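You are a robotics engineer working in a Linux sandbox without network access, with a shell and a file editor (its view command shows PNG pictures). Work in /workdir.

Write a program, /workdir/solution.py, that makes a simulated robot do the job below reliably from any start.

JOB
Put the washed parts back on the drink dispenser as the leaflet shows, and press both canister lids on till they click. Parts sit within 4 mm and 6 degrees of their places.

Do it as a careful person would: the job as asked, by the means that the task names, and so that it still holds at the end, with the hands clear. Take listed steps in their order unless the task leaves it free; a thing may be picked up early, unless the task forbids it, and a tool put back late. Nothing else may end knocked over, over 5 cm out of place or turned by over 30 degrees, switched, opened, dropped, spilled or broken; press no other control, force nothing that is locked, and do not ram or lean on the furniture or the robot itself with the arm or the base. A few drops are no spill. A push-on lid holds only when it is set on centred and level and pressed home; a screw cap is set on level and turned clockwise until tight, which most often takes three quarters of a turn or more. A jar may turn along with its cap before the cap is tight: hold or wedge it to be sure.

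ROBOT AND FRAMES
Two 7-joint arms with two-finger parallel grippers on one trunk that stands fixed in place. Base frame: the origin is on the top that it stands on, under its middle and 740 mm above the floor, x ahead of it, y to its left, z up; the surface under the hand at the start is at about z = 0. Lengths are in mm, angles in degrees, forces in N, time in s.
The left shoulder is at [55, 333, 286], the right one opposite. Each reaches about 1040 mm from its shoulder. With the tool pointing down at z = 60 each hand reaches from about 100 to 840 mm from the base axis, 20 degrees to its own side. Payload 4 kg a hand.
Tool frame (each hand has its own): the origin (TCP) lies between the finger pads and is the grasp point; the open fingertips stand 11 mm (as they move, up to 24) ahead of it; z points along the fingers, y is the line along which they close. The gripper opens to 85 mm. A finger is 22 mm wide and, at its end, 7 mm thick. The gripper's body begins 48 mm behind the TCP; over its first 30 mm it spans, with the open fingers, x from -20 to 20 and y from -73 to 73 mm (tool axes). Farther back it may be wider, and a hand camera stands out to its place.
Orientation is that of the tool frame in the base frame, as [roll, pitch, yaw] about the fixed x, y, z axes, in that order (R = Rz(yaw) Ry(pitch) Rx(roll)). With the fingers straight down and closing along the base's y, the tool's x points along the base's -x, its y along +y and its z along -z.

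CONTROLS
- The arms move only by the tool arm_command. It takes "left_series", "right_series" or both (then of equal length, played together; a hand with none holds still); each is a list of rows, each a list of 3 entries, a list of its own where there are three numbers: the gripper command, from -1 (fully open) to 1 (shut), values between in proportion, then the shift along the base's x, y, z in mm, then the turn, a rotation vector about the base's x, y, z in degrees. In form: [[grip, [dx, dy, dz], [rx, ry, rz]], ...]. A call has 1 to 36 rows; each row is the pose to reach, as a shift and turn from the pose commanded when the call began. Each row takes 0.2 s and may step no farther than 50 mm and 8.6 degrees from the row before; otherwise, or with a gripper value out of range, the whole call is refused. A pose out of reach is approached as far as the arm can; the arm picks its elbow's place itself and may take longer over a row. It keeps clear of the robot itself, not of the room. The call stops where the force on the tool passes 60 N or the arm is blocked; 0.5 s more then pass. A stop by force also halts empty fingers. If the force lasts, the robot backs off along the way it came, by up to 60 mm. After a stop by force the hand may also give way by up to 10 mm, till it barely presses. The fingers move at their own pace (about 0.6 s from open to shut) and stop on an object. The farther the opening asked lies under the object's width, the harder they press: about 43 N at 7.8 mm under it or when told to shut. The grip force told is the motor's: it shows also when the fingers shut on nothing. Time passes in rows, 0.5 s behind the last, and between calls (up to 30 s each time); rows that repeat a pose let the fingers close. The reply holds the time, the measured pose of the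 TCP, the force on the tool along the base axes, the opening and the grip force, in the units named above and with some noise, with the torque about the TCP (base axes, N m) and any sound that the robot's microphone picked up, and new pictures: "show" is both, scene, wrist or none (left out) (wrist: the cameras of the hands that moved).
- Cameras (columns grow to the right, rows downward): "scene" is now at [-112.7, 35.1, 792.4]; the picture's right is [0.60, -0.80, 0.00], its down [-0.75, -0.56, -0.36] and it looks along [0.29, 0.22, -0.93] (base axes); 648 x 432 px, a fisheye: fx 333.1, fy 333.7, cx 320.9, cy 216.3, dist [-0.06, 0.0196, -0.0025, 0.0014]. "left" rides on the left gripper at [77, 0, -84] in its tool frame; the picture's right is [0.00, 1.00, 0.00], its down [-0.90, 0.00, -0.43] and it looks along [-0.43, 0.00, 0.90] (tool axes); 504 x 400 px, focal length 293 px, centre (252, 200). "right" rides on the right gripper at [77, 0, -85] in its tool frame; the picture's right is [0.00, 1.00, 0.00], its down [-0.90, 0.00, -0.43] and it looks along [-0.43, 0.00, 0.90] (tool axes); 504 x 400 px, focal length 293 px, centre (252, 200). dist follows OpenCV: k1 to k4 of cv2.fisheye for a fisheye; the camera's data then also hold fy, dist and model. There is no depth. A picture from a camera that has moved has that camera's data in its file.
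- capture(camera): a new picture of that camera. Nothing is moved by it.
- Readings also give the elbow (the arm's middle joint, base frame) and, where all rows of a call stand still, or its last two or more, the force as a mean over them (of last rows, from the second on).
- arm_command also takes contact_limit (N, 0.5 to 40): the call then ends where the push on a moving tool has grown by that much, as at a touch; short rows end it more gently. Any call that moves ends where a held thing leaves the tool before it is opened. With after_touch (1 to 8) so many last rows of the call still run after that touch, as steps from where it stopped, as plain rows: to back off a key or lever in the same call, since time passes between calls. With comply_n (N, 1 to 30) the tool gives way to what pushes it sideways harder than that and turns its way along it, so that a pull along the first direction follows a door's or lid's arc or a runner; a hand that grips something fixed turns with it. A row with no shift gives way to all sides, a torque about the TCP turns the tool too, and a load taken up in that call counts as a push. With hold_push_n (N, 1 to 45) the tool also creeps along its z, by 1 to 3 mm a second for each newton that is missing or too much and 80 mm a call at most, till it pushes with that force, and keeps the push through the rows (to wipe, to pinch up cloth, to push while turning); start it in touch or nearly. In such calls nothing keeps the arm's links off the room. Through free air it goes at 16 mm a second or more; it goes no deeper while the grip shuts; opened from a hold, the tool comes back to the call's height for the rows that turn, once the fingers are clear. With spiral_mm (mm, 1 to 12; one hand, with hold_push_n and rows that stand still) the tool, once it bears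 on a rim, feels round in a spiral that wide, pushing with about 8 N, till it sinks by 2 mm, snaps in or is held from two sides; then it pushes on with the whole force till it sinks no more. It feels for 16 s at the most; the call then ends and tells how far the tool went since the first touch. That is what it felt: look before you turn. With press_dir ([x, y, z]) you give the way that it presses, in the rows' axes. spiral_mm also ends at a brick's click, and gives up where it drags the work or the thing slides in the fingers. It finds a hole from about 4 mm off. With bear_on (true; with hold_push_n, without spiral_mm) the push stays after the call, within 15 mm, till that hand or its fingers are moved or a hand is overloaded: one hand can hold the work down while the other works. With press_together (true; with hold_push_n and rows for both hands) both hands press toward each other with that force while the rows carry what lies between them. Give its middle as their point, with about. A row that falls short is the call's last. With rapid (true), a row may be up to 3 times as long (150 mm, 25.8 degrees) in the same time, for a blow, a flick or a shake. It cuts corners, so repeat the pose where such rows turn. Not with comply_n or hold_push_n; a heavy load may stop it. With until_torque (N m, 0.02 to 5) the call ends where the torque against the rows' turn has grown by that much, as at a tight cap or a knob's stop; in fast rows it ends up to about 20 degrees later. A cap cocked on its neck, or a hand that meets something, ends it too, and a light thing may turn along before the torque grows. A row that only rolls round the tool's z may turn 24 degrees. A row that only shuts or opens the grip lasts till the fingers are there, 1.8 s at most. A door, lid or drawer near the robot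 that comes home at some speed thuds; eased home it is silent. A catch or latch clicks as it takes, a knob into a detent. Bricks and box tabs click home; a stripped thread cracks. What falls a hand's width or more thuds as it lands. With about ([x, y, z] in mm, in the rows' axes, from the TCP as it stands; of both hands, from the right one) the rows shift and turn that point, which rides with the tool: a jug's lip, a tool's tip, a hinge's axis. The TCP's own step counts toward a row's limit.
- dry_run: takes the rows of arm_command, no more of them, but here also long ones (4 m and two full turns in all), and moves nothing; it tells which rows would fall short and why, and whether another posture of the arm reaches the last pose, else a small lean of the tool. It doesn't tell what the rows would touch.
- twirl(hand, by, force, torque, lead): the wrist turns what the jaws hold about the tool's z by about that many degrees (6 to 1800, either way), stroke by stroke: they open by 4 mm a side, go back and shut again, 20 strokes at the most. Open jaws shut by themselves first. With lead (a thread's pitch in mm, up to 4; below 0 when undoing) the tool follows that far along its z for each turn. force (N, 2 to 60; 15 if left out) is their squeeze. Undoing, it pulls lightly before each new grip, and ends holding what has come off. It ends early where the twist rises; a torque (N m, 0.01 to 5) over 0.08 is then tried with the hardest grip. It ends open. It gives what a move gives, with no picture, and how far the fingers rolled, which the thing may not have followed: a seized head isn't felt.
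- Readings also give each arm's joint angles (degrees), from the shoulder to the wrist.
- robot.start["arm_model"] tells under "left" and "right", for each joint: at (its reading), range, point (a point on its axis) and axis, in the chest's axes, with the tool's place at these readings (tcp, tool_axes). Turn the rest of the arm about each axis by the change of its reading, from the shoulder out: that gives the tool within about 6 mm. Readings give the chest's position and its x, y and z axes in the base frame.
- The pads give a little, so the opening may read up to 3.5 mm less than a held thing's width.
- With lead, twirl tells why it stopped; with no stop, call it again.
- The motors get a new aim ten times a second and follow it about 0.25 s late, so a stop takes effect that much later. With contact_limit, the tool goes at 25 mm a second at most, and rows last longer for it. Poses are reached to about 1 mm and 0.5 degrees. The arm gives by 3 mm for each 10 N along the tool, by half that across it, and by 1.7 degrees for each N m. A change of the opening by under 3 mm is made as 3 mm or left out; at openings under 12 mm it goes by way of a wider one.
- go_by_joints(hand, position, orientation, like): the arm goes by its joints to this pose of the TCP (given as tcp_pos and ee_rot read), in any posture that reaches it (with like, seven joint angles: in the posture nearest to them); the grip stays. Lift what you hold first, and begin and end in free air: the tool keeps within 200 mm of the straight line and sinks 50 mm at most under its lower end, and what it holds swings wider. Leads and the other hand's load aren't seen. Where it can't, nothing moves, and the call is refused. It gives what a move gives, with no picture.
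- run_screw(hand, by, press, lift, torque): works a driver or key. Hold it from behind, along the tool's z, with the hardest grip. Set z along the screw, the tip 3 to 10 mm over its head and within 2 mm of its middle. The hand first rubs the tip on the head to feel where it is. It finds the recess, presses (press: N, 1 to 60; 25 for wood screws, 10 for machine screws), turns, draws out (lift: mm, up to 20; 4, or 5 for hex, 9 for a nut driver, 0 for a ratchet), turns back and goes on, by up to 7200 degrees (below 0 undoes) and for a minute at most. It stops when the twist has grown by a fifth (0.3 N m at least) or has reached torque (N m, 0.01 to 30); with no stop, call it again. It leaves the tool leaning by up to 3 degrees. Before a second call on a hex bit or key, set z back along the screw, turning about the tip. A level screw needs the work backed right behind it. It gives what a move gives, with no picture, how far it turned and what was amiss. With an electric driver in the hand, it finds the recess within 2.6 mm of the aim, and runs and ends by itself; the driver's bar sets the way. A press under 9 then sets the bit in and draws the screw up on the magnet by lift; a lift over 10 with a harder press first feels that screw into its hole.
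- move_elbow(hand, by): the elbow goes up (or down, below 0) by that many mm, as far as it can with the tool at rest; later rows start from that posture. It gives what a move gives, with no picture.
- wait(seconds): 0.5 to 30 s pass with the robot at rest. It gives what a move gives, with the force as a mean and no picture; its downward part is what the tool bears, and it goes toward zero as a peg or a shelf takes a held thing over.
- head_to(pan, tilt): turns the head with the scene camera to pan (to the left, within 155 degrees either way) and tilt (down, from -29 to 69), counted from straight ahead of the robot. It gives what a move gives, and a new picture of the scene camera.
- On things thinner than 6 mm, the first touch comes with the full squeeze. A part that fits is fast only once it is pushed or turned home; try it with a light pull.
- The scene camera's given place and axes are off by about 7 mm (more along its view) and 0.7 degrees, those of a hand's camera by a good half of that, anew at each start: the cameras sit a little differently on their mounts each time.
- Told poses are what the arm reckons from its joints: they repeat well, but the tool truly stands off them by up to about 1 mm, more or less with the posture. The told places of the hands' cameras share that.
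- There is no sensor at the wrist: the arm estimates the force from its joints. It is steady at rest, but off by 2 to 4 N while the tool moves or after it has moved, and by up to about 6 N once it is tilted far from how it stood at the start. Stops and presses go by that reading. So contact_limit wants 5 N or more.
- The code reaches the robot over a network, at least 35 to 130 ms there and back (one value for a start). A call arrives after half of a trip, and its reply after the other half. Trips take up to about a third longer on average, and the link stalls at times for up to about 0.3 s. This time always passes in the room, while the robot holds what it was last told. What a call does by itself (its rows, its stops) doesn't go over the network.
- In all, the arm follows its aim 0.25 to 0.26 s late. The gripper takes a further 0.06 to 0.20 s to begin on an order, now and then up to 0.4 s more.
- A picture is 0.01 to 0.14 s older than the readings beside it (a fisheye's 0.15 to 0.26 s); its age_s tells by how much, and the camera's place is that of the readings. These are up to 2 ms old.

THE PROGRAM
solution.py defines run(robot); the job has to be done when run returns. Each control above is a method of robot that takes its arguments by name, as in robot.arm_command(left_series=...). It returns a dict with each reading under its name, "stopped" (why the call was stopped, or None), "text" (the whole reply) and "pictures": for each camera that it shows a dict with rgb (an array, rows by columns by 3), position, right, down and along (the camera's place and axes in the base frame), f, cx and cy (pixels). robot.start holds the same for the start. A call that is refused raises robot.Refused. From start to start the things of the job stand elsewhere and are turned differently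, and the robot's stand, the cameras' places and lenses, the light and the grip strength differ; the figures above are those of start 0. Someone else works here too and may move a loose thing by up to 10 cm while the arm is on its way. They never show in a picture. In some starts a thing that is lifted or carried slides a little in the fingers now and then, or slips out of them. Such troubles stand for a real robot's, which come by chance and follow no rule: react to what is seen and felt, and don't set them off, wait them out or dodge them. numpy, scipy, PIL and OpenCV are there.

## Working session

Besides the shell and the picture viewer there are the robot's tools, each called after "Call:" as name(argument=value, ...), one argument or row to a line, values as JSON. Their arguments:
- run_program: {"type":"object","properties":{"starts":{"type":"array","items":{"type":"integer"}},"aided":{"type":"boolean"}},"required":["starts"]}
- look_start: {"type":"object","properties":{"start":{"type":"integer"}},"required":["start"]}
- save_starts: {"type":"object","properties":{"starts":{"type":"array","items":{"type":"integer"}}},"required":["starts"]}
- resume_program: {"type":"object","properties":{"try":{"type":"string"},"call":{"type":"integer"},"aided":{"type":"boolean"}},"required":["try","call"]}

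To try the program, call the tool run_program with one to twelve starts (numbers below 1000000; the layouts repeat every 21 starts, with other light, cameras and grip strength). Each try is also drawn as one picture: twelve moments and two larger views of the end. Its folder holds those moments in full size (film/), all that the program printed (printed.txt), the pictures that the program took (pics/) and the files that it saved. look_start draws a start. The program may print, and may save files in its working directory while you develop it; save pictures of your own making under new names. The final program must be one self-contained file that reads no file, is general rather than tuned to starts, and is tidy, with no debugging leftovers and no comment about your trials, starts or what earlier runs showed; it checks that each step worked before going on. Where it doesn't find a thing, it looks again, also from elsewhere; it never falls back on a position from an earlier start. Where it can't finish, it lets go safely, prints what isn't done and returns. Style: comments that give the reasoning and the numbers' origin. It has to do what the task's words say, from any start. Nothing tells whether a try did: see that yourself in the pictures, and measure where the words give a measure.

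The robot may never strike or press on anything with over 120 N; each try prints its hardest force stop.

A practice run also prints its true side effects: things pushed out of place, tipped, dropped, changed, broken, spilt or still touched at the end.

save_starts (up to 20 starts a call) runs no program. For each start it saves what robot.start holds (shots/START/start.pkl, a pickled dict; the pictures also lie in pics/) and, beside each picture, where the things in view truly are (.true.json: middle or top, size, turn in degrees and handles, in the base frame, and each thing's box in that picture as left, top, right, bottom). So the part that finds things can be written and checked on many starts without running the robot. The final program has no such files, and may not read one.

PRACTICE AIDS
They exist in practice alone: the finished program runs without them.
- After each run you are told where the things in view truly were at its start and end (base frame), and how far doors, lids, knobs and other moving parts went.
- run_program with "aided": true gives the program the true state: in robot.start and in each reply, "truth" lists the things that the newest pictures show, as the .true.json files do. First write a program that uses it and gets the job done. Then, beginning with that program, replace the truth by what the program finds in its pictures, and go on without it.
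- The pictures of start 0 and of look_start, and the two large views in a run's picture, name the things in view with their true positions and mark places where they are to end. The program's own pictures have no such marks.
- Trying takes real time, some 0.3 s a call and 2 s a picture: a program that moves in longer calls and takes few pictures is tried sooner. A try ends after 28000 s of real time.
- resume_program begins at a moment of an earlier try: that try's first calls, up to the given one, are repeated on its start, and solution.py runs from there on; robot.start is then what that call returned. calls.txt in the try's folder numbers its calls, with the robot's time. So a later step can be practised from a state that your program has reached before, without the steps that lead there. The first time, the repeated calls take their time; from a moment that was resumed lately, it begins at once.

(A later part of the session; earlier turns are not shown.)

```bash
cd /workdir && sed -n 1,420p solution.py
```

```text
"""Puts the washed parts back on the drink dispenser, in the order of its leaflet.

Every part has a small solid model. The models are found in the pictures by their edges, they keep
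the arms clear of the room, and they are measured again in the hand just before a part is set down.
Lengths are in mm, angles in degrees, forces in N; poses are 4 x 4 matrices.
"""
import itertools
import re
from collections import namedtuple
from contextlib import suppress

import cv2
import numpy as np
from numpy.linalg import inv, norm
from scipy.sparse.csgraph import dijkstra
from scipy.spatial.transform import Rotation


class Trouble(Exception):
    """A step did not work out; the caller may look again and retry."""


# ---------------------------------------------------------------------------------- geometry

def rot(axis, degrees):
    """Rotation matrices about x, y or z (axis 0, 1, 2), for one angle or an array of them."""
    angle = np.radians(degrees)
    i, j = (axis + 1) % 3, (axis + 2) % 3
    R = np.zeros(np.shape(angle) + (3, 3))
    R[..., axis, axis] = 1
    R[..., i, i] = R[..., j, j] = np.cos(angle)
    R[..., j, i] = np.sin(angle)
    R[..., i, j] = -np.sin(angle)
    return R


def pose(R, p=(0, 0, 0)):
    R, p = np.asarray(R, float), np.asarray(p, float)
    T = np.zeros(np.broadcast_shapes(R.shape[:-2], p.shape[:-1]) + (4, 4))
    T[..., :3, :3], T[..., :3, 3], T[..., 3, 3] = R, p, 1
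    return T


def at(x=0, y=0, z=0, yaw=0):
    return pose(rot(2, yaw), np.stack(np.broadcast_arrays(x, y, z), -1))


def shifted(T, by):
    return pose(T[..., :3, :3], T[..., :3, 3] + by)


def apply(T, points):
    return points @ np.swapaxes(T[..., :3, :3], -1, -2) + T[..., None, :3, 3]


def nudge(six):
    """The pose for a shift and a rotation vector."""
    six = np.asarray(six, float)
    return pose(Rotation.from_rotvec(six[..., 3:], degrees=True).as_matrix(), six[..., :3])


def difference(A, B):
    """Shift and rotation vector that lead from pose A to pose B, in the axes they are given in."""
    turn = Rotation.from_matrix(B[:3, :3] @ A[:3, :3].T).as_rotvec(degrees=True)
    return np.r_[B[:3, 3] - A[:3, 3], turn]


def near(A, B, shift, turn):
    off = difference(A, B)
    return norm(off[:3]) < shift and norm(off[3:]) < turn


def yaw_of(T):
    return np.degrees(np.arctan2(T[1, 0], T[0, 0]))


def outline_distance(outline, xy):
    """Signed distance to a circle (x, y, radius) or a rectangle (x, y, width, depth)."""
    dx, dy = xy[..., 0] - outline[0], xy[..., 1] - outline[1]
    if len(outline) == 3:
        return np.hypot(dx, dy) - outline[2]
    return corner_distance(np.abs(dx) - outline[2] / 2, np.abs(dy) - outline[3] / 2)


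def corner_distance(a, b):
    """Signed distance to the overlap of two regions at right angles, from the distances to each."""
    return np.hypot(np.maximum(a, 0), np.maximum(b, 0)) + np.minimum(np.maximum(a, b), 0)


Prism = namedtuple("Prism", "bottom top outline holes rounding", defaults=((), 0))


class Shape:
    """A solid made of upright prisms; these may have holes, and their outer edges may be rounded."""

    def __init__(self, *prisms, step=4.0):
        self.prisms = [Prism(z0, z1, np.array(outline, float), [np.array(hole, float) for hole in holes], rounding)
                       for z0, z1, outline, holes, rounding in itertools.starmap(Prism, prisms)]
        self.step = step
        runs = [run for z0, z1, outline, holes, rounding in self.prisms for curve in (outline, *holes)
                for run in self._edge_runs(curve, z0, z1, rounding * (curve is outline))]
        points, tangents, rounding = (np.concatenate(part) for part in zip(*runs))
        # A true edge has solid in one or three of the four quadrants round it; seams have two or four.
        u = np.where(np.abs(tangents[:, 2:]) > 0.5, [1.0, 0, 0], [0, 0, 1.0])
        quadrants = np.array([(a * u, b * np.cross(tangents, u)) for a in (-1, 1) for b in (-1, 1)])
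        solid = self.distance(points + 0.2 * quadrants.sum(1)) < 0
        true = solid.sum(0) % 2 == 1
        self.points, self.tangents = points[true], tangents[true]
        self.rounding = (rounding * (solid.sum(0) == 1))[true, None]
        self.faces = -quadrants[solid.argmax(0), :, np.arange(len(points))][true]  # outward normals
        low, high = self.points.min(0), self.points.max(0)
        self.middle, self.half = (low + high) / 2, (high - low) / 2
        # A thinned set of the edge points stands for the part in collision checks.
        self.hull = self.points[np.unique(np.round(self.points / 16), axis=0, return_index=True)[1]]

    def _spread(self, length, trim=0, least=1):
        """Even shares of a length, with its ends left out."""
        count = max(least, round(length / self.step))
        return (trim + (np.arange(count) + 0.5) / count * (length - 2 * trim)) / length

    def _edge_runs(self, curve, z0, z1, rounding):
        if len(curve) == 3:
            turn = rot(2, 360 * self._spread(2 * np.pi * curve[2], least=10))
            return [(turn[..., 0] * curve[2] + [*curve[:2], z], turn[..., 1], np.full(len(turn), rounding))
                    for z in (z0, z1)]
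        corners = curve[:2] + np.array([[-1, -1], [1, -1], [1, 1], [-1, 1]]) * curve[2:] / 2
        runs = []
        for a, b in zip(corners, np.roll(corners, 1, 0)):
            for start, end in (((*a, z0), (*b, z0)), ((*a, z1), (*b, z1)), ((*a, z0), (*a, z1))):
                way = np.subtract(end, start)
                along = self._spread(norm(way), min(rounding, norm(way) / 2))[:, None]
                runs.append((start + along * way, np.ones_like(along) * way / norm(way), np.full(len(along), rounding)))
        return runs

    def distance(self, points):
        nearest = np.inf
        for z0, z1, outline, holes, _ in self.prisms:
            flat = outline_distance(outline, points)
            for hole in holes:
                flat = np.maximum(flat, -outline_distance(hole, points))
            rise = np.abs(points[..., 2] - (z0 + z1) / 2) - (z1 - z0) / 2
            nearest = np.minimum(nearest, corner_distance(flat, rise))
        return nearest

    def gap(self, T, balls):
        """The least gap to some balls (x, y, z, radius) whose frame has one pose or many."""
        return (self.distance(apply(T, balls[:, :3])) - balls[:, 3]).min()

    def hides(self, points, eye, grow=-0.12):
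        """Whether the solid, grown by a margin, lies between each point and the eye."""
        ray = eye - points
        ray[np.abs(ray) < 1e-9] = 1e-9
        hidden = np.zeros(len(points), bool)
        for z0, z1, outline, holes, _ in self.prisms:
            a, b = (z0 - grow - points[:, 2]) / ray[:, 2], (z1 + grow - points[:, 2]) / ray[:, 2]
            enter, leave = np.maximum(np.minimum(a, b), 0), np.minimum(np.maximum(a, b), 1)
            p, d = points[:, :2] - outline[:2], ray[:, :2]
            if len(outline) == 3:
                square = (d * d).sum(1)
                mid = -(p * d).sum(1) / square
                half = np.sqrt(np.maximum(mid ** 2 - ((p * p).sum(1) - (outline[2] + grow) ** 2) / square, 0))
                enter, leave = np.maximum(enter, mid - half), np.minimum(leave, mid + half)
            else:
                a, b = (-outline[2:] / 2 - grow - p) / d, (outline[2:] / 2 + grow - p) / d
                enter = np.maximum(enter, np.minimum(a, b).max(1))
                leave = np.minimum(leave, np.maximum(a, b).min(1))
            hit = np.flatnonzero(leave > enter)
            for hole in holes:
                ends = points[hit] + np.stack([enter[hit], leave[hit]])[..., None] * ray[hit]
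                hit = hit[outline_distance(hole, ends).max(0) > -grow]
            hidden[hit] = True
        return hidden

    def edges(self, eye):
        """Points and tangents of the edges, and of the outlines of round sides, that show from the eye.

        A rounded edge shows where the line of sight grazes it. Seen from the front it is only a soft
        change of shade, so its tangents are made short, which makes them count for less.
        """
        facing = (self.faces * (eye - self.points)[:, None]).sum(2)
        soft = (facing > 0).all(1, keepdims=True)
        normal = (np.where(soft, 1, np.abs(facing[:, ::-1]) + 1e-9)[..., None] * self.faces).sum(1)
        inward = self.rounding * (normal / norm(normal, axis=1, keepdims=True) - self.faces.sum(1))
        points, tangents = [self.points], [self.tangents / (1 + soft * self.rounding)]
        for z0, z1, outline, _, rounding in self.prisms:
            if len(outline) == 3:
                dx, dy = eye[:2] - outline[:2]
                z = z0 + self._spread(z1 - z0, rounding) * (z1 - z0)
                for side in (-1, 1):
                    angle = np.arctan2(dy, dx) + side * np.arccos(outline[2] / max(outline[2], np.hypot(dx, dy)))
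                    xy = outline[:2] + outline[2] * np.array([np.cos(angle), np.sin(angle)])
                    points.append(np.c_[np.tile(xy, (len(z), 1)), z])
                    tangents.append(np.tile([0, 0, 1.0], (len(z), 1)))
        points, tangents = np.concatenate(points), np.concatenate(tangents)
        shown = ~self.hides(points, eye)
        points[:len(inward)] += inward
        return points[shown], tangents[shown]


# ---------------------------------------------------------------------------------- the gripper and the parts

OPEN = 85.0
HALF_TURN, ANY_TURN = (0, 180), range(0, 360, 15)  # the turns that leave a part looking the same
DOWN = np.diag([-1.0, 1, -1])  # the tool with its fingers straight down, closing along y


def fingertip(width):
    """How far the fingertips stand ahead of the TCP: they ride on 57.5 mm links, 11 ahead when open."""
    return np.sqrt(57.5 ** 2 - (width / 2 - 5.7) ** 2) - 33


def hand_balls(width):
    """Balls (x, y, z, radius) that fill the hand, in the tool frame, at an opening."""
    tip, half = fingertip(width), width / 2
    crank = np.radians(46 * (1 - width / OPEN))  # the linkage's outer crank swings 46 degrees in all
    knuckle = np.array([30.6 + 32 * np.cos(crank - 0.19), -83.5 + 32 * np.sin(crank - 0.19)])
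    elbow = np.array([half + 22, tip - 51])
    finger = [(x, half + 3.5, tip - 3.5, 3.5) for x in (-8, 0, 8)]
    finger += [(x, half + r, tip - back, r) for back, r, xs in
               ((12, 6.5, (-5, 5)), (22, 9, (-3, 3)), (34, 12.5, (0,)), (47, 11, (-9, 9))) for x in xs]
    finger += [(x, *(elbow + share * (knuckle - elbow)), 11) for share in (0, 0.6, 1) for x in (-9, 9)]
    finger += [(0, 24, -70, 23)]
    half_body = [(x, 11, z, 8) for x in (-44, 72, 95) for z in (-90, -112)]  # cable block, camera
    half_body += [(59, 31, -152, 22)]  # sensor housing
    axis = [(0, 0, z, 42) for z in (-105, -140, -175, -210, -245, -280)] + [(55, 0, -152, 22), (50, 0, -110, 14)]
    one_side = np.array(finger + half_body, float)
    return np.concatenate([one_side, one_side * [1, -1, 1, 1], axis])


def reaching(width):
    """Openings on the way to a grasp: shut on the part, and with 8 mm to spare on each side."""
    return [width, max(width + 16, 22)]


def parting(width):
    """Openings at a seat: shut on the part, and just free of it (the jaws take no opening under 12)."""
    return [width, max(width + 6, 14)]


Grasp = namedtuple("Grasp", "tool width cost")
RIGHTING = (48, 60, 72, 84, 96)  # tilts that take a part from above when it lies on its side


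def grasps(spots, yaws, low, width, cost=0, tilts=(0, -12, 12, -24, 24, -36, 36, -48, 48)):
    """Grasps in a part's frame, with the fingertips no lower than `low`.

    The hand may lean about its closing line; the pads (22 wide) then move over so that their lower
    corner still covers the spot. Upright grasps near the middle cost least.
    """
    found = []
    for (x, y), yaw, tilt in itertools.product(spots, yaws, tilts):
        R = rot(2, yaw) @ DOWN @ rot(1, tilt)
        tip = np.array([x + 11 * R[0, 2], y + 11 * R[1, 2], low + 11 * abs(R[2, 0])])
        along = abs(rot(2, yaw)[:2, 0] @ (x, y))
        found.append(Grasp(pose(R, tip - R[:, 2] * fingertip(width)), width, cost + abs(tilt) / 2 + along / 3))
    return found


class Kind:
    """What is known of a sort of thing: its solid, its colour, how it may be turned, and how it is taken."""

    def __init__(self, name, shape, colour=None, least=0.4, turns=(0,), takes=(), stages=(), sides=(), mistakes=()):
        self.name, self.shape, self.colour, self.least, self.stages = name, shape, colour, least, stages
        self.mistakes = mistakes  # moves that leave most of its edges where they were
        self.turns, self.round = at(yaw=np.array(turns)), turns is ANY_TURN
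        # Yaws to try in a search: close enough that no edge is more than 3 mm from one of them.
        step = np.degrees(6 / norm(shape.half[:2]))
        self.yaws = [0] if self.round else np.arange(0, 360 / len(turns), max(step, 3))
        # The ways in which it may come to rest after a fall: upright, or on one of some sides.
        self.rests = [pose(R, (0, 0, -(shape.points @ R[2]).min())) for R in (np.eye(3), *sides)]
        self.takes = [grasp for grasp in takes if shape.gap(grasp.tool, hand_balls(reaching(grasp.width)[1])) > 1]

    def nearest_rest(self, T):
        return max(self.rests, key=lambda rest: ((T @ self.turns)[:, 2, :3] @ rest[2, :3]).max())

    def nearest_turn(self, goal, T):
        """Of the poses in which the part looks as it does at `goal`, the one nearest to pose T."""
        if self.round:
            return goal @ at(yaw=yaw_of(inv(goal) @ T))
        return min(goal @ self.turns, key=lambda turned: norm(difference(T, turned)[3:]))


def mirrored(*prisms):
    """The prisms, and their mirror images in x."""
    return [Prism(z0, z1, (side * outline[0], *outline[1:]), [(side * x, *rest) for x, *rest in holes], rounding)
            for z0, z1, outline, holes, rounding in itertools.starmap(Prism, prisms) for side in (-1, 1)]


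# Colours, as the range of lightness, redness and blueness (logarithms, against the counter's).
PALE = np.array([(-0.8, -0.14, -0.17), (0.7, 0.16, 0.22)])
DARK = np.array([(-2.0, -0.15, -0.15), (-0.45, 0.13, 0.25)])
BLUE = np.array([(-1.5, -1.2, 0.1), (0.3, -0.22, 0.8)])
BROWN = np.array([(-2.8, 0.12, -0.4), (-0.5, 0.7, 0)])
YELLOW = np.array([(-1.5, 0.1, -1.8), (0.2, 0.55, -0.42)])

# Sizes were measured on the parts' visible edges. Each frame has its origin under the middle of the
# part, and the axes that the part has on the dispenser: x to the right, y to the back. `stages` are the
# heights over its seat at which a part is about to enter something narrow, and is measured again.
DISPENSER = Kind("dispenser", Shape(
    (0, 12, (0, -1, 216, 216), (), 2.5), (12, 18, (0, -105, 174, 4), (), 0.8), (12, 165, (0, 55, 216, 104), (), 4),
    *mirrored((165, 173, (45, 55.5, 67, 93), [(45, 55.5, 61, 87)], 0.6), (12, 125, (98, -30.5, 20, 67), (), 1.5),
              (125, 139, (98, -32.5, 2.3))), step=6))
PAN = Kind("drip pan", Shape(
    (0, 2.5, (0, 0, 172.6, 102), (), 2.5), (2.5, 24, (0, 0, 172.6, 102), [(0, 0, 167.6, 97)], 1.3),
    *mirrored((5, 15.3, (81, 0, 5.6, 97))), step=5), DARK, 0.42, HALF_TURN,
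    grasps([(x, -49.7) for x in (0, -20, 20, -40, 40, -58, 58)], HALF_TURN, 8, 2.5)
    + grasps([(82, 0)], (90, -90), 6, 8, 30), (120, 12))
GRID = Kind("cup grid", Shape(
    (0, 4.8, (0, 0, 162, 91.6), [(11.15 * k, 0, 5.6, 80) for k in np.arange(-6.5, 7)]),
    (4.8, 21, (0, 0, 12, 36), (), 2.5), step=7), PALE, 0.45, HALF_TURN,
    grasps([(0, y) for y in (0, -2, 2, -3.5, 3.5, -5, 5, -7, 7, -10, 10)], (90,), 8, 12), (14,),
    mistakes=[at(11.15), at(-11.15)])
BRIDGE = Kind("bowl bridge", Shape(
    (0, 8, (0, 0, 216, 56), [(x, 0, r) for x, r in ((-45, 19.4), (45, 19.4), (-98, 3.5), (98, 3.5))], 0.8),
    (8, 26, (0, 0, 12, 36), (), 2)), PALE, 0.34, HALF_TURN,
    grasps([(0, y) for y in (0, -7, 7)], (90,), 11, 12), (20,))
FUNNEL = Kind("mixing funnel", Shape(
    (0, 20.3, (0, 0, 17), [(0, 0, 12.9)], 1), (20.3, 27, (0, 0, 27), [(0, 0, 12.9)], 3),
    (27, 46, (0, 0, 27), [(0, 0, 24)]), step=3), PALE, 0.3, ANY_TURN,
    grasps([(0, 0)], (0,), 29, 54) + grasps([(0, 0)], (0,), 36, 54, 3) + grasps([(0, 0)], (0,), 24, 54, 0, RIGHTING),
    (25,), [rot(0, 90), rot(0, 66)])
HOOD = Kind("steam hood", Shape(
    (0, 7.6, (0, 0, 23), [(0, 0, 13)]), (7.6, 18, (0, 0, 27), [(0, 0, 13)]), (19.6, 20, (0, 0, 25.2), [(0, 0, 13)]),
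    step=3), BLUE, 0.4, ANY_TURN,
    grasps([(0, 0)], (0,), 9, 54), (13,))
ROTOR = Kind("powder rotor", Shape(
    (0, 4.5, (0, 0, 21)), (4.5, 72.3, (0, 0, 6), (), 0.6), (18.2, 39.7, (0, 0, 40, 3), (), 0.9),
    (18.2, 39.7, (0, 0, 3, 40), (), 0.9), step=3), PALE, 0.27, range(0, 360, 90),
    grasps([(0, 0)], (0,), 52, 12) + grasps([(0, 0)], (-15, 15), 52, 12, 4)
    + grasps([(4, 4), (5.5, 5.5), (7, 7)], (45,), 46, 12, 0, RIGHTING), (90, 17),
    [rot(0, 100.5) @ rot(2, 45)])
CANISTER = Shape(
    (0, 5, (0, 0, 58, 84), (), 0.6), (5, 90, (0, 0, 58, 84), [(0, 0, 52, 78)], 0.6),
    (15, 30, (0, -69, 20, 54), (), 2), (5, 17, (0, 0, 2)))
END_WALLS = np.array([(0, -40.5), (0, 40.5)])
CANISTER_TAKES = grasps([(0, y) for y in (-3, -20, 15)], (90, -90), 66, 58) + grasps(END_WALLS, HALF_TURN, 68, 3, 25)
# After a fall: on its back it is taken by its sides, and on a side by an end wall or by the spout.
CANISTER_TAKES += grasps([(0, -10)], (-90,), 45, 58, 0, RIGHTING)
for side, low, roll in ((-1, 73, 90), (-1, 78, -90), (1, 73, 90), (1, 78, -90)):
    CANISTER_TAKES += grasps(END_WALLS + (7 * side, 0), (90 + 90 * side,), low, 3, 30, RIGHTING)
    CANISTER_TAKES += [Grasp(pose(rot(1, -90 * side) @ rot(2, roll), (17 * side, -61, 22.5)), 15, 60)]
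COCOA, MALT = (Kind(name, CANISTER, colour, 0.35, (0,), CANISTER_TAKES, (13,),
                    [rot(1, 90), rot(1, -90), rot(0, -90)], [at(yaw=180)])
               for name, colour in (("cocoa canister", BROWN), ("malt canister", YELLOW)))
LID = Kind("canister lid", Shape(
    (0, 7, (0, 0, 50, 76)), (7, 18.8, (0, 0, 58, 84), (), 3), step=3), DARK, 0.48, HALF_TURN,
    grasps([(0, y) for y in (0, -15, 15)], (90,), 9, 58), (12,))
# An A3 sheet that leans back on an easel; the solid's own z is the sheet's normal.
LEAFLET = Kind("leaflet", Shape((-3, 0, (0, 0, 420, 297)), step=10))
EASEL = pose(rot(0, 63), (0, -28.5, 132.5))

# The leaflet's steps: each part with its seat in the dispenser's frame.
STEPS = [(PAN, at(0, -50, 12)), (GRID, at(0, -50, 27.5)), (BRIDGE, at(0, -32.5, 125)),
         (FUNNEL, at(-45, -32.5, 113)), (FUNNEL, at(45, -32.5, 113)),
         (HOOD, at(-45, -32.5, 151)), (HOOD, at(45, -32.5, 151)),
         (COCOA, at(-45, 55.5, 165)), (MALT, at(45, 55.5, 165)),
         (ROTOR, at(-45, 55.5, 170)), (ROTOR, at(45, 55.5, 170)),
         (LID, at(-45, 55.5, 248)), (LID, at(45, 55.5, 248))]
RESTS_ON = {GRID: [PAN], FUNNEL: [BRIDGE], HOOD: [FUNNEL], ROTOR: [COCOA, MALT], LID: [COCOA, MALT]}


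class Thing:
    """One object: its kind and its pose (in the base frame, or in the tool frame while a hand holds it)."""

    def __init__(self, kind, T, seat=None):
        self.kind, self.shape, self.T = kind, kind.shape, T
        self.seat = seat  # its pose in the dispenser's frame, once it has been put there

    @property
    def loose(self):
        """Whether it stands upright on the counter."""
        return self.T[2, 3] < 1 and self.T[2, 2] > 0.9999

    def overlaps(self, other, margin=2):
        return any(a.shape.distance(apply(inv(a.T) @ b.T, b.shape.hull)).min() < margin
                   for a, b in ((self, other), (other, self)))


def pads(width, tool):
    """The two finger pads as a thing."""
    tip = fingertip(width)
    boxes = [(tip - 37.5, tip - 2, (0, side * (width + 7) / 2, 22, 7)) for side in (-1, 1)]
    return Thing(Kind("pads", Shape(*boxes, step=2)), tool)


# ---------------------------------------------------------------------------------- the robot's body

def row_of_balls(start, end, radius, count):
    centres = np.linspace(start, end, count)
    return np.c_[centres, np.full(count, radius)]


# The head's post: its foot, the flat bar on that, the leaning rod, and the head itself.
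HEAD_POST = np.concatenate([
    row_of_balls((0, 0, 10), (0, 0, 70), 54, 3), row_of_balls((-110, 0, 115), (50, 0, 115), 34, 6),
    row_of_balls((0, 0, 130), (-160, 0, 790), 30, 20), [(-160, 0, 800, 110)]])


class Arm:
    """Closed-form kinematics of one seven-joint arm, with its sizes taken from the robot's own model."""

    def __init__(self, start, side):
        model = start["arm_model"][side]
        points = np.array(model["point"] + [model["tcp"]]) + start["chest position"]
        axes = np.array(model["axis"])
        for i, angle in enumerate(model["at"]):  # turn every joint back to zero: the arm then stands upright
            R = Rotation.from_rotvec(-axes[i] / norm(axes[i]) * angle, degrees=True).as_matrix()
            points[i + 1:] = (points[i + 1:] - points[i]) @ R.T + points[i]
            axes[i + 1:] = axes[i + 1:] @ R.T
        self.sign = np.sign(axes[:, 1] + axes[:, 2])
        self.shoulder = np.array([*points[0, :2], points[1, 2]])
        self.offsets = np.diff(points[[0, 2, 6], 1])
        self.lengths = np.diff(points[[1, 3, 5, 7], 2])
        self.low, self.high = np.array(model["range"]).T
        self.column = row_of_balls(self.shoulder * [1, 1, 0], self.shoulder, 46, 30)

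    def forward(self, q):
        """The tool's pose, and balls that fill the links from the shoulder (first 10) to the wrist."""
        t = np.moveaxis(np.asarray(q) * self.sign, -1, 0)
        upper = rot(2, t[0]) @ rot(1, t[1])
```

Call:
run_program(
  starts=[110,111,112,113,114,115,116,117,118,119,120],
  aided=false,
)

```text
start 110: the program ran to its end; ended at 712 s after 381 calls; force stops 0; side effects: none; picture: runs/032_start110/film.png
truly, at the start (base frame, mm): drip pan middle [298.0, -50.0, 12.0], turned 0.0 degrees; cup grid middle [186.0, 75.0, 11.0], turned -9.0 degrees; bowl bridge middle [325.0, 190.0, 13.0], turned -1.0 degrees; mixing funnel middle [68.0, 753.0, 23.0], turned 140.0 degrees; steam hood middle [199.0, 733.0, 10.0], turned 98.0 degrees; cocoa canister middle [321.0, 522.0, 45.0], turned 91.0 degrees; powder rotor middle [395.0, 606.0, 37.0], turned -152.0 degrees; mixing funnel middle [510.0, 597.0, 23.0], turned -165.0 degrees; steam hood middle [292.0, 831.0, 10.0], turned -33.0 degrees; malt canister middle [233.0, 614.0, 45.0], turned -95.0 degrees; powder rotor middle [393.0, 711.0, 37.0], turned 171.0 degrees; canister lid middle [464.0, 63.0, 10.0], turned -125.0 degrees; canister lid middle [245.0, -184.0, 10.0], turned -132.0 degrees; leaflet middle [687.0, 69.0, 133.0], turned -96.0 degrees; drink dispenser middle [320.0, 350.0, 87.0], turned -90.0 degrees
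truly, at the end (base frame, mm): drip pan middle [270.0, 352.0, 24.0], turned 90.0 degrees; cup grid middle [271.0, 352.0, 38.0], turned 90.0 degrees; bowl bridge middle [287.0, 350.0, 138.0], turned 90.0 degrees; mixing funnel middle [287.0, 305.0, 136.0], turned 5.0 degrees; steam hood middle [288.0, 305.0, 161.0], turned -28.0 degrees; cocoa canister middle [348.0, 396.0, 210.0], turned -90.0 degrees; mixing funnel middle [288.0, 395.0, 136.0], turned -165.0 degrees; steam hood middle [288.0, 395.0, 161.0], turned -34.0 degrees; malt canister middle [349.0, 304.0, 210.0], turned -90.0 degrees; canister lid middle [376.0, 304.0, 258.0], turned -90.0 degrees; canister lid middle [375.0, 397.0, 259.0], turned -90.0 degrees; drink dispenser middle [320.0, 350.0, 87.0], turned -90.0 degrees; leaflet middle [687.0, 69.0, 133.0], turned -96.0 degrees
the dispenser does not stand quite where it seemed to
the bowl bridge is not where it was
the bowl bridge is not where it was
the powder rotor slipped out
All parts are in place.

start 111: the program ran to its end; ended at 805 s after 408 calls; force stops 0; side effects: none; picture: runs/032_start111/film.png
truly, at the start (base frame, mm): drip pan middle [182.0, -30.0, 12.0], turned 8.0 degrees; cup grid middle [141.0, 139.0, 11.0], turned -138.0 degrees; bowl bridge middle [439.0, 23.0, 13.0], turned -85.0 degrees; mixing funnel middle [546.0, 670.0, 23.0], turned -69.0 degrees; steam hood middle [292.0, 683.0, 10.0], turned -44.0 degrees; cocoa canister middle [381.0, 554.0, 45.0], turned -80.0 degrees; powder rotor middle [550.0, 852.0, 37.0], turned -128.0 degrees; steam hood middle [232.0, 554.0, 10.0], turned 161.0 degrees; malt canister middle [127.0, 802.0, 45.0], turned -96.0 degrees; powder rotor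 middle [437.0, 743.0, 37.0], turned 80.0 degrees; canister lid middle [366.0, -174.0, 10.0], turned 113.0 degrees; canister lid middle [78.0, -208.0, 10.0], turned 86.0 degrees; drink dispenser middle [320.0, 350.0, 87.0], turned -90.0 degrees; leaflet middle [649.0, 12.0, 133.0], turned -98.0 degrees
truly, at the end (base frame, mm): drip pan middle [270.0, 350.0, 24.0], turned 90.0 degrees; cup grid middle [270.0, 351.0, 38.0], turned 91.0 degrees; bowl bridge middle [288.0, 349.0, 138.0], turned -90.0 degrees; mixing funnel middle [288.0, 394.0, 136.0], turned -71.0 degrees; steam hood middle [289.0, 394.0, 161.0], turned -148.0 degrees; cocoa canister middle [349.0, 395.0, 210.0], turned -90.0 degrees; mixing funnel middle [289.0, 304.0, 136.0], turned 79.0 degrees; steam hood middle [290.0, 304.0, 161.0], turned 146.0 degrees; malt canister middle [350.0, 305.0, 210.0], turned -90.0 degrees; canister lid middle [376.0, 395.0, 258.0], turned 89.0 degrees; canister lid middle [377.0, 305.0, 258.0], turned 90.0 degrees; drink dispenser middle [320.0, 350.0, 87.0], turned -90.0 degrees; leaflet middle [649.0, 12.0, 133.0], turned -98.0 degrees
the cup grid slipped out
the cup grid is not where it was
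the cup grid is not where it was
the canister lid slipped out
All parts are in place.

start 112: the program ran to its end; ended at 691 s after 362 calls; force stops 0; side effects: none; picture: runs/032_start112/film.png
truly, at the start (base frame, mm): drip pan middle [214.0, 173.0, 12.0], turned -6.0 degrees; cup grid middle [228.0, 319.0, 11.0], turned -3.0 degrees; bowl bridge middle [224.0, 430.0, 13.0], turned 172.0 degrees; mixing funnel middle [503.0, 861.0, 23.0], turned -43.0 degrees; steam hood middle [314.0, 773.0, 10.0], turned -21.0 degrees; cocoa canister middle [233.0, 941.0, 45.0], turned 153.0 degrees; powder rotor middle [236.0, 1082.0, 37.0], turned 56.0 degrees; mixing funnel middle [52.0, 832.0, 23.0], turned -100.0 degrees; steam hood middle [435.0, 967.0, 10.0], turned -77.0 degrees; malt canister middle [461.0, 612.0, 45.0], turned 3.0 degrees; powder rotor middle [101.0, 1031.0, 37.0], turned -128.0 degrees; canister lid middle [412.0, 166.0, 10.0], turned -91.0 degrees; canister lid middle [153.0, 31.0, 10.0], turned -100.0 degrees; drink dispenser middle [270.0, 600.0, 87.0], turned -90.0 degrees; tiffin lid middle [315.0, -48.0, 10.0], turned -90.0 degrees
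truly, at the end (base frame, mm): drip pan middle [218.0, 601.0, 24.0], turned 90.0 degrees; cup grid middle [219.0, 601.0, 38.0], turned -90.0 degrees; bowl bridge middle [237.0, 600.0, 138.0], turned 90.0 degrees; mixing funnel middle [237.0, 555.0, 136.0], turned -28.0 degrees; steam hood middle [236.0, 646.0, 161.0], turned 39.0 degrees; cocoa canister middle [298.0, 646.0, 210.0], turned -90.0 degrees; mixing funnel middle [237.0, 646.0, 136.0], turned -114.0 degrees; steam hood middle [237.0, 556.0, 161.0], turned -122.0 degrees; malt canister middle [299.0, 556.0, 210.0], turned -90.0 degrees; canister lid middle [326.0, 555.0, 259.0], turned 90.0 degrees; canister lid middle [325.0, 646.0, 258.0], turned 90.0 degrees; drink dispenser middle [270.0, 600.0, 87.0], turned -90.0 degrees; leaflet middle [654.0, 349.0, 133.0], turned -90.0 degrees
All parts are in place.

start 113: the program ran to its end; ended at 805 s after 432 calls; force stops 0; side effects: none; picture: runs/032_start113/film.png
truly, at the start (base frame, mm): drip pan middle [298.0, 250.0, 12.0], turned 0.0 degrees; cup grid middle [360.0, 383.0, 11.0], turned -6.0 degrees; bowl bridge middle [324.0, 492.0, 13.0], turned 1.0 degrees; steam hood middle [107.0, 896.0, 10.0], turned 173.0 degrees; cocoa canister middle [573.0, 916.0, 45.0], turned 57.0 degrees; powder rotor middle [275.0, 829.0, 37.0], turned 104.0 degrees; mixing funnel middle [285.0, 1037.0, 23.0], turned -146.0 degrees; steam hood middle [379.0, 1170.0, 10.0], turned 64.0 degrees; malt canister middle [343.0, 911.0, 45.0], turned -83.0 degrees; powder rotor middle [84.0, 744.0, 37.0], turned -108.0 degrees; canister lid middle [456.0, 208.0, 10.0], turned -147.0 degrees; canister lid middle [231.0, 111.0, 10.0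], turned 143.0 degrees; drink dispenser middle [320.0, 650.0, 87.0], turned -90.0 degrees; tiffin lid middle [365.0, 2.0, 10.0], turned -90.0 degrees
truly, at the end (base frame, mm): drip pan middle [269.0, 649.0, 24.0], turned 90.0 degrees; cup grid middle [270.0, 651.0, 38.0], turned 91.0 degrees; bowl bridge middle [287.0, 651.0, 138.0], turned -90.0 degrees; mixing funnel middle [287.0, 696.0, 136.0], turned -58.0 degrees; steam hood middle [287.0, 696.0, 161.0], turned 158.0 degrees; cocoa canister middle [348.0, 694.0, 210.0], turned -90.0 degrees; malt canister middle [349.0, 605.0, 210.0], turned -90.0 degrees; canister lid middle [375.0, 694.0, 259.0], turned -90.0 degrees; canister lid middle [376.0, 605.0, 258.0], turned -90.0 degrees; drink dispenser middle [320.0, 650.0, 87.0], turned -90.0 degrees; leaflet middle [649.0, 302.0, 133.0], turned -92.0 degrees; tiffin lid middle [365.0, 2.0, 10.0], turned -90.0 degrees; tiffin handle middle [358.0, -165.0, 21.0], turned -90.0 degrees; medium tiffin tin middle [263.0, -95.0, 24.0], turned -90.0 degrees; deep tiffin tin middle [263.0, -232.0, 28.0], turned -90.0 degrees
the canister lid slipped out
All parts are in place.

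start 114: the program ran to its end; ended at 769 s after 388 calls; force stops 0; side effects: none; picture: runs/032_start114/film.png
truly, at the start (base frame, mm): drip pan middle [258.0, -70.0, 12.0], turned 14.0 degrees; cup grid middle [232.0, 71.0, 11.0], turned 1.0 degrees; bowl bridge middle [343.0, 193.0, 13.0], turned -2.0 degrees; mixing funnel middle [310.0, 744.0, 23.0], turned 163.0 degrees; steam hood middle [495.0, 546.0, 10.0], turned 155.0 degrees; cocoa canister middle [263.0, 512.0, 45.0], turned -95.0 degrees; powder rotor middle [232.0, 873.0, 37.0], turned 156.0 degrees; mixing funnel middle [85.0, 609.0, 23.0], turned -123.0 degrees; steam hood middle [202.0, 787.0, 10.0], turned 132.0 degrees; malt canister middle [289.0, 605.0, 45.0], turned -98.0 degrees; powder rotor middle [582.0, 568.0, 37.0], turned 62.0 degrees; canister lid middle [436.0, -39.0, 10.0], turned -87.0 degrees; canister lid middle [422.0, -146.0, 10.0], turned 82.0 degrees; leaflet middle [630.0, -10.0, 133.0], turned -85.0 degrees
truly, at the end (base frame, mm): drip pan middle [269.0, 351.0, 24.0], turned -90.0 degrees; cup grid middle [269.0, 351.0, 38.0], turned -90.0 degrees; bowl bridge middle [287.0, 350.0, 138.0], turned 90.0 degrees; mixing funnel middle [287.0, 395.0, 136.0], turned 133.0 degrees; steam hood middle [289.0, 305.0, 161.0], turned 126.0 degrees; cocoa canister middle [349.0, 395.0, 210.0], turned -90.0 degrees; mixing funnel middle [288.0, 305.0, 136.0], turned 97.0 degrees; steam hood middle [288.0, 395.0, 161.0], turned 73.0 degrees; malt canister middle [349.0, 306.0, 210.0], turned -90.0 degrees; canister lid middle [376.0, 395.0, 259.0], turned -90.0 degrees; canister lid middle [376.0, 306.0, 258.0], turned 90.0 degrees; drink dispenser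 middle [320.0, 350.0, 87.0], turned -90.0 degrees; leaflet middle [630.0, -10.0, 133.0], turned -85.0 degrees
the cup grid is not where it was
the cup grid is not where it was
the cup grid slipped out
All parts are in place.

start 115: the program ran to its end; ended at 586 s after 323 calls; force stops 0; side effects: none; picture: runs/032_start115/film.png
truly, at the start (base frame, mm): drip pan middle [298.0, -150.0, 12.0], turned 0.0 degrees; cup grid middle [296.0, -22.0, 11.0], turned -2.0 degrees; bowl bridge middle [402.0, 90.0, 13.0], turned 2.0 degrees; steam hood middle [563.0, 366.0, 10.0], turned 99.0 degrees; cocoa canister middle [258.0, 415.0, 45.0], turned -91.0 degrees; powder rotor middle [517.0, 587.0, 37.0], turned 113.0 degrees; mixing funnel middle [304.0, 763.0, 23.0], turned 89.0 degrees; malt canister middle [294.0, 572.0, 45.0], turned 155.0 degrees; powder rotor middle [397.0, 708.0, 37.0], turned -177.0 degrees; canister lid middle [462.0, -15.0, 10.0], turned 57.0 degrees; canister lid middle [118.0, -147.0, 10.0], turned -106.0 degrees; drink dispenser middle [320.0, 250.0, 87.0], turned -90.0 degrees; leaflet middle [662.0, -71.0, 133.0], turned -89.0 degrees
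truly, at the end (base frame, mm): drip pan middle [270.0, 251.0, 24.0], turned 90.0 degrees; cup grid middle [270.0, 250.0, 38.0], turned 89.0 degrees; bowl bridge middle [287.0, 251.0, 138.0], turned -90.0 degrees; mixing funnel middle [287.0, 295.0, 136.0], turned -9.0 degrees; steam hood middle [288.0, 296.0, 161.0], turned 70.0 degrees; cocoa canister middle [349.0, 295.0, 210.0], turned -90.0 degrees; mixing funnel middle [287.0, 206.0, 136.0], turned 18.0 degrees; steam hood middle [287.0, 206.0, 161.0], turned 176.0 degrees; malt canister middle [348.0, 204.0, 210.0], turned -90.0 degrees; canister lid middle [375.0, 204.0, 258.0], turned 90.0 degrees; canister lid middle [376.0, 295.0, 258.0], turned 90.0 degrees; drink dispenser middle [320.0, 250.0, 87.0], turned -90.0 degrees; leaflet middle [662.0, -71.0, 133.0], turned -89.0 degrees; tiffin lid middle [365.0, -398.0, 10.0], turned -90.0 degrees
All parts are in place.

start 116: the program ran to its end; ended at 780 s after 414 calls; force stops 0; side effects: none; picture: runs/032_start116/film.png
truly, at the start (base frame, mm): drip pan middle [235.0, 219.0, 12.0], turned -11.0 degrees; cup grid middle [227.0, 372.0, 11.0], turned 1.0 degrees; bowl bridge middle [345.0, 481.0, 13.0], turned -174.0 degrees; mixing funnel middle [598.0, 874.0, 23.0], turned -43.0 degrees; steam hood middle [107.0, 848.0, 10.0], turned -26.0 degrees; cocoa canister middle [306.0, 819.0, 45.0], turned -82.0 degrees; mixing funnel middle [257.0, 1020.0, 23.0], turned 64.0 degrees; malt canister middle [88.0, 651.0, 45.0], turned -92.0 degrees; powder rotor middle [461.0, 1110.0, 37.0], turned 91.0 degrees; canister lid middle [131.0, 81.0, 10.0], turned 22.0 degrees; canister lid middle [438.0, 318.0, 10.0], turned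 -26.0 degrees; drink dispenser middle [320.0, 650.0, 87.0], turned -90.0 degrees; tiffin lid middle [365.0, 2.0, 10.0], turned -90.0 degrees
truly, at the end (base frame, mm): drip pan middle [269.0, 650.0, 24.0], turned -90.0 degrees; cup grid middle [269.0, 649.0, 38.0], turned 90.0 degrees; bowl bridge middle [287.0, 651.0, 138.0], turned -90.0 degrees; steam hood middle [287.0, 696.0, 161.0], turned -67.0 degrees; cocoa canister middle [349.0, 696.0, 210.0], turned -90.0 degrees; mixing funnel middle [287.0, 696.0, 136.0], turned 4.0 degrees; malt canister middle [348.0, 606.0, 210.0], turned -90.0 degrees; canister lid middle [375.0, 606.0, 259.0], turned 90.0 degrees; canister lid middle [376.0, 696.0, 258.0], turned 90.0 degrees; tiffin handle middle [358.0, -165.0, 21.0], turned -90.0 degrees; medium tiffin tin middle [263.0, -95.0, 24.0], turned -90.0 degrees; tiffin lid middle [365.0, 2.0, 10.0], turned -90.0 degrees; drink dispenser middle [320.0, 650.0, 87.0], turned -90.0 degrees; leaflet middle [632.0, 265.0, 133.0], turned -84.0 degrees; deep tiffin tin middle [263.0, -232.0, 28.0], turned -90.0 degrees
the cocoa canister slipped out
the powder rotor is not where it was
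the canister lid slipped out
All parts are in place.

start 117: the program ran to its end; ended at 503 s after 101 calls; force stops 0; side effects: none; picture: runs/032_start117/film.png
truly, at the start (base frame, mm): drip pan middle [208.0, 137.0, 12.0], turned 60.0 degrees; cup grid middle [131.0, -70.0, 11.0], turned -77.0 degrees; bowl bridge middle [285.0, 296.0, 13.0], turned 2.0 degrees; mixing funnel middle [524.0, 783.0, 23.0], turned -24.0 degrees; steam hood middle [72.0, 661.0, 10.0], turned -80.0 degrees; cocoa canister middle [242.0, 665.0, 45.0], turned -92.0 degrees; powder rotor middle [318.0, 853.0, 37.0], turned -163.0 degrees; mixing funnel middle [491.0, 636.0, 23.0], turned -57.0 degrees; steam hood middle [277.0, 937.0, 10.0], turned 30.0 degrees; malt canister middle [236.0, 758.0, 45.0], turned -78.0 degrees; powder rotor middle [425.0, 746.0, 37.0], turned -88.0 degrees; canister lid middle [399.0, -10.0, 10.0], turned 26.0 degrees; canister lid middle [426.0, 146.0, 10.0], turned -105.0 degrees; leaflet middle [603.0, 149.0, 133.0], turned -92.0 degrees; drink dispenser middle [270.0, 500.0, 87.0], turned -90.0 degrees; tiffin lid middle [315.0, -148.0, 10.0], turned -90.0 degrees
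truly, at the end (base frame, mm): drip pan middle [222.0, 500.0, 24.0], turned -90.0 degrees; cup grid middle [223.0, 505.0, 37.0], turned 90.0 degrees; bowl bridge middle [285.0, 296.0, 13.0], turned 2.0 degrees; mixing funnel middle [524.0, 783.0, 23.0], turned -24.0 degrees; steam hood middle [72.0, 661.0, 10.0], turned -80.0 degrees; cocoa canister middle [242.0, 665.0, 45.0], turned -92.0 degrees; mixing funnel middle [491.0, 636.0, 23.0], turned -57.0 degrees; malt canister middle [236.0, 758.0, 45.0], turned -78.0 degrees; powder rotor middle [425.0, 746.0, 37.0], turned -88.0 degrees; canister lid middle [399.0, -10.0, 10.0], turned 26.0 degrees; canister lid middle [426.0, 146.0, 10.0], turned -105.0 degrees; leaflet middle [603.0, 149.0, 133.0], turned -92.0 degrees; drink dispenser middle [270.0, 500.0, 87.0], turned -90.0 degrees; tiffin lid middle [315.0, -148.0, 10.0], turned -90.0 degrees
the drip pan slipped out over its seat
the cup grid does not sit in its place
no grasp takes the cup grid to its place
no grasp takes the cup grid to its place
no grasp takes the cup grid to its place
no grasp takes the cup grid to its place
no grasp takes the cup grid to its place
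no grasp takes the cup grid to its place
no grasp takes the cup grid to its place
no grasp takes the cup grid to its place
no grasp takes the cup grid to its place
no grasp takes the cup grid to its place
no grasp takes the cup grid to its place
Not done: cup grid, bowl bridge, mixing funnel, mixing funnel, steam hood, steam hood, cocoa canister, malt canister, powder rotor, powder rotor, canister lid, canister lid

start 118: the program ran to its end; ended at 661 s after 364 calls; force stops 0; side effects: none; picture: runs/032_start118/film.png
truly, at the start (base frame, mm): drip pan middle [217.0, -55.0, 12.0], turned -2.0 degrees; cup grid middle [232.0, 67.0, 11.0], turned 4.0 degrees; bowl bridge middle [295.0, 172.0, 13.0], turned -3.0 degrees; mixing funnel middle [270.0, 816.0, 23.0], turned 86.0 degrees; steam hood middle [21.0, 540.0, 10.0], turned 158.0 degrees; cocoa canister middle [284.0, 545.0, 45.0], turned -94.0 degrees; powder rotor middle [516.0, 427.0, 37.0], turned -175.0 degrees; mixing funnel middle [367.0, 786.0, 23.0], turned -174.0 degrees; steam hood middle [56.0, 757.0, 10.0], turned -179.0 degrees; malt canister middle [456.0, 715.0, 45.0], turned -171.0 degrees; powder rotor middle [314.0, 682.0, 37.0], turned -74.0 degrees; canister lid middle [354.0, -168.0, 10.0], turned -7.0 degrees; canister lid middle [197.0, -231.0, 10.0], turned -150.0 degrees; drink dispenser middle [270.0, 350.0, 87.0], turned -90.0 degrees; leaflet middle [591.0, 50.0, 133.0], turned -103.0 degrees
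truly, at the end (base frame, mm): drip pan middle [219.0, 351.0, 24.0], turned 90.0 degrees; cup grid middle [220.0, 350.0, 38.0], turned 90.0 degrees; bowl bridge middle [237.0, 349.0, 138.0], turned 90.0 degrees; mixing funnel middle [237.0, 304.0, 136.0], turned -22.0 degrees; steam hood middle [237.0, 304.0, 161.0], turned 53.0 degrees; cocoa canister middle [299.0, 396.0, 210.0], turned -90.0 degrees; mixing funnel middle [237.0, 394.0, 136.0], turned 171.0 degrees; steam hood middle [237.0, 394.0, 161.0], turned 91.0 degrees; malt canister middle [299.0, 305.0, 210.0], turned -90.0 degrees; canister lid middle [326.0, 396.0, 258.0], turned -90.0 degrees; canister lid middle [326.0, 305.0, 258.0], turned -90.0 degrees; drink dispenser middle [270.0, 350.0, 87.0], turned -90.0 degrees; leaflet middle [591.0, 50.0, 133.0], turned -103.0 degrees; leaflet middle [562.0, -700.0, 133.0], turned -90.0 degrees
the cup grid is not where it was
the mixing funnel is not where it was
All parts are in place.

start 119: the program ran to its end; ended at 597 s after 332 calls; force stops 0; side effects: none; picture: runs/032_start119/film.png
truly, at the start (base frame, mm): drip pan middle [198.0, -130.0, 12.0], turned -92.0 degrees; cup grid middle [249.0, 61.0, 11.0], turned 11.0 degrees; bowl bridge middle [315.0, 182.0, 13.0], turned 0.0 degrees; mixing funnel middle [49.0, 613.0, 23.0], turned 33.0 degrees; steam hood middle [398.0, 574.0, 10.0], turned 14.0 degrees; cocoa canister middle [589.0, 511.0, 45.0], turned 92.0 degrees; powder rotor middle [248.0, 788.0, 37.0], turned -30.0 degrees; mixing funnel middle [367.0, 779.0, 23.0], turned -63.0 degrees; steam hood middle [307.0, 911.0, 10.0], turned 7.0 degrees; malt canister middle [189.0, 588.0, 45.0], turned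 -69.0 degrees; powder rotor middle [520.0, 645.0, 37.0], turned 114.0 degrees; canister lid middle [459.0, 50.0, 10.0], turned 114.0 degrees; canister lid middle [468.0, -121.0, 10.0], turned -55.0 degrees; leaflet middle [674.0, 42.0, 133.0], turned -83.0 degrees
truly, at the end (base frame, mm): drip pan middle [269.0, 350.0, 24.0], turned 90.0 degrees; cup grid middle [269.0, 351.0, 38.0], turned 90.0 degrees; bowl bridge middle [288.0, 350.0, 138.0], turned 90.0 degrees; mixing funnel middle [289.0, 306.0, 136.0], turned -117.0 degrees; steam hood middle [290.0, 395.0, 161.0], turned 0.0 degrees; cocoa canister middle [349.0, 395.0, 210.0], turned -90.0 degrees; mixing funnel middle [289.0, 395.0, 136.0], turned -77.0 degrees; steam hood middle [290.0, 307.0, 161.0], turned 68.0 degrees; malt canister middle [349.0, 305.0, 210.0], turned -90.0 degrees; canister lid middle [376.0, 395.0, 258.0], turned 90.0 degrees; canister lid middle [376.0, 305.0, 258.0], turned 89.0 degrees; drink dispenser middle [320.0, 350.0, 87.0], turned -90.0 degrees; leaflet middle [674.0, 42.0, 133.0], turned -83.0 degrees
All parts are in place.

start 120: the program ran to its end; ended at 739 s after 410 calls; force stops 0; side effects: none; picture: runs/032_start120/film.png
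truly, at the start (base frame, mm): drip pan middle [447.0, 86.0, 12.0], turned -92.0 degrees; cup grid middle [293.0, 178.0, 11.0], turned 0.0 degrees; bowl bridge middle [342.0, 285.0, 13.0], turned 4.0 degrees; mixing funnel middle [172.0, 624.0, 23.0], turned -4.0 degrees; steam hood middle [140.0, 480.0, 10.0], turned -133.0 degrees; cocoa canister middle [511.0, 714.0, 45.0], turned -87.0 degrees; powder rotor middle [111.0, 809.0, 37.0], turned -144.0 degrees; steam hood middle [285.0, 984.0, 10.0], turned -9.0 degrees; malt canister middle [317.0, 736.0, 45.0], turned -128.0 degrees; powder rotor middle [407.0, 613.0, 37.0], turned 138.0 degrees; canister lid middle [163.0, 97.0, 10.0], turned 7.0 degrees; canister lid middle [425.0, -88.0, 10.0], turned -100.0 degrees; leaflet middle [641.0, 67.0, 133.0], turned -97.0 degrees
truly, at the end (base frame, mm): drip pan middle [270.0, 450.0, 24.0], turned -90.0 degrees; cup grid middle [270.0, 451.0, 38.0], turned 90.0 degrees; bowl bridge middle [287.0, 450.0, 138.0], turned 90.0 degrees; mixing funnel middle [287.0, 496.0, 136.0], turned -19.0 degrees; steam hood middle [287.0, 407.0, 161.0], turned -178.0 degrees; cocoa canister middle [348.0, 496.0, 210.0], turned -90.0 degrees; mixing funnel middle [287.0, 406.0, 136.0], turned 109.0 degrees; steam hood middle [287.0, 496.0, 161.0], turned -69.0 degrees; malt canister middle [347.0, 406.0, 210.0], turned -90.0 degrees; canister lid middle [374.0, 406.0, 258.0], turned -90.0 degrees; canister lid middle [375.0, 496.0, 258.0], turned 90.0 degrees; drink dispenser middle [320.0, 450.0, 87.0], turned -90.0 degrees; leaflet middle [641.0, 67.0, 133.0], turned -97.0 degrees
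the cup grid is not where it was
the cup grid is not where it was
the bowl bridge slipped out
the powder rotor slipped out
All parts are in place.
```

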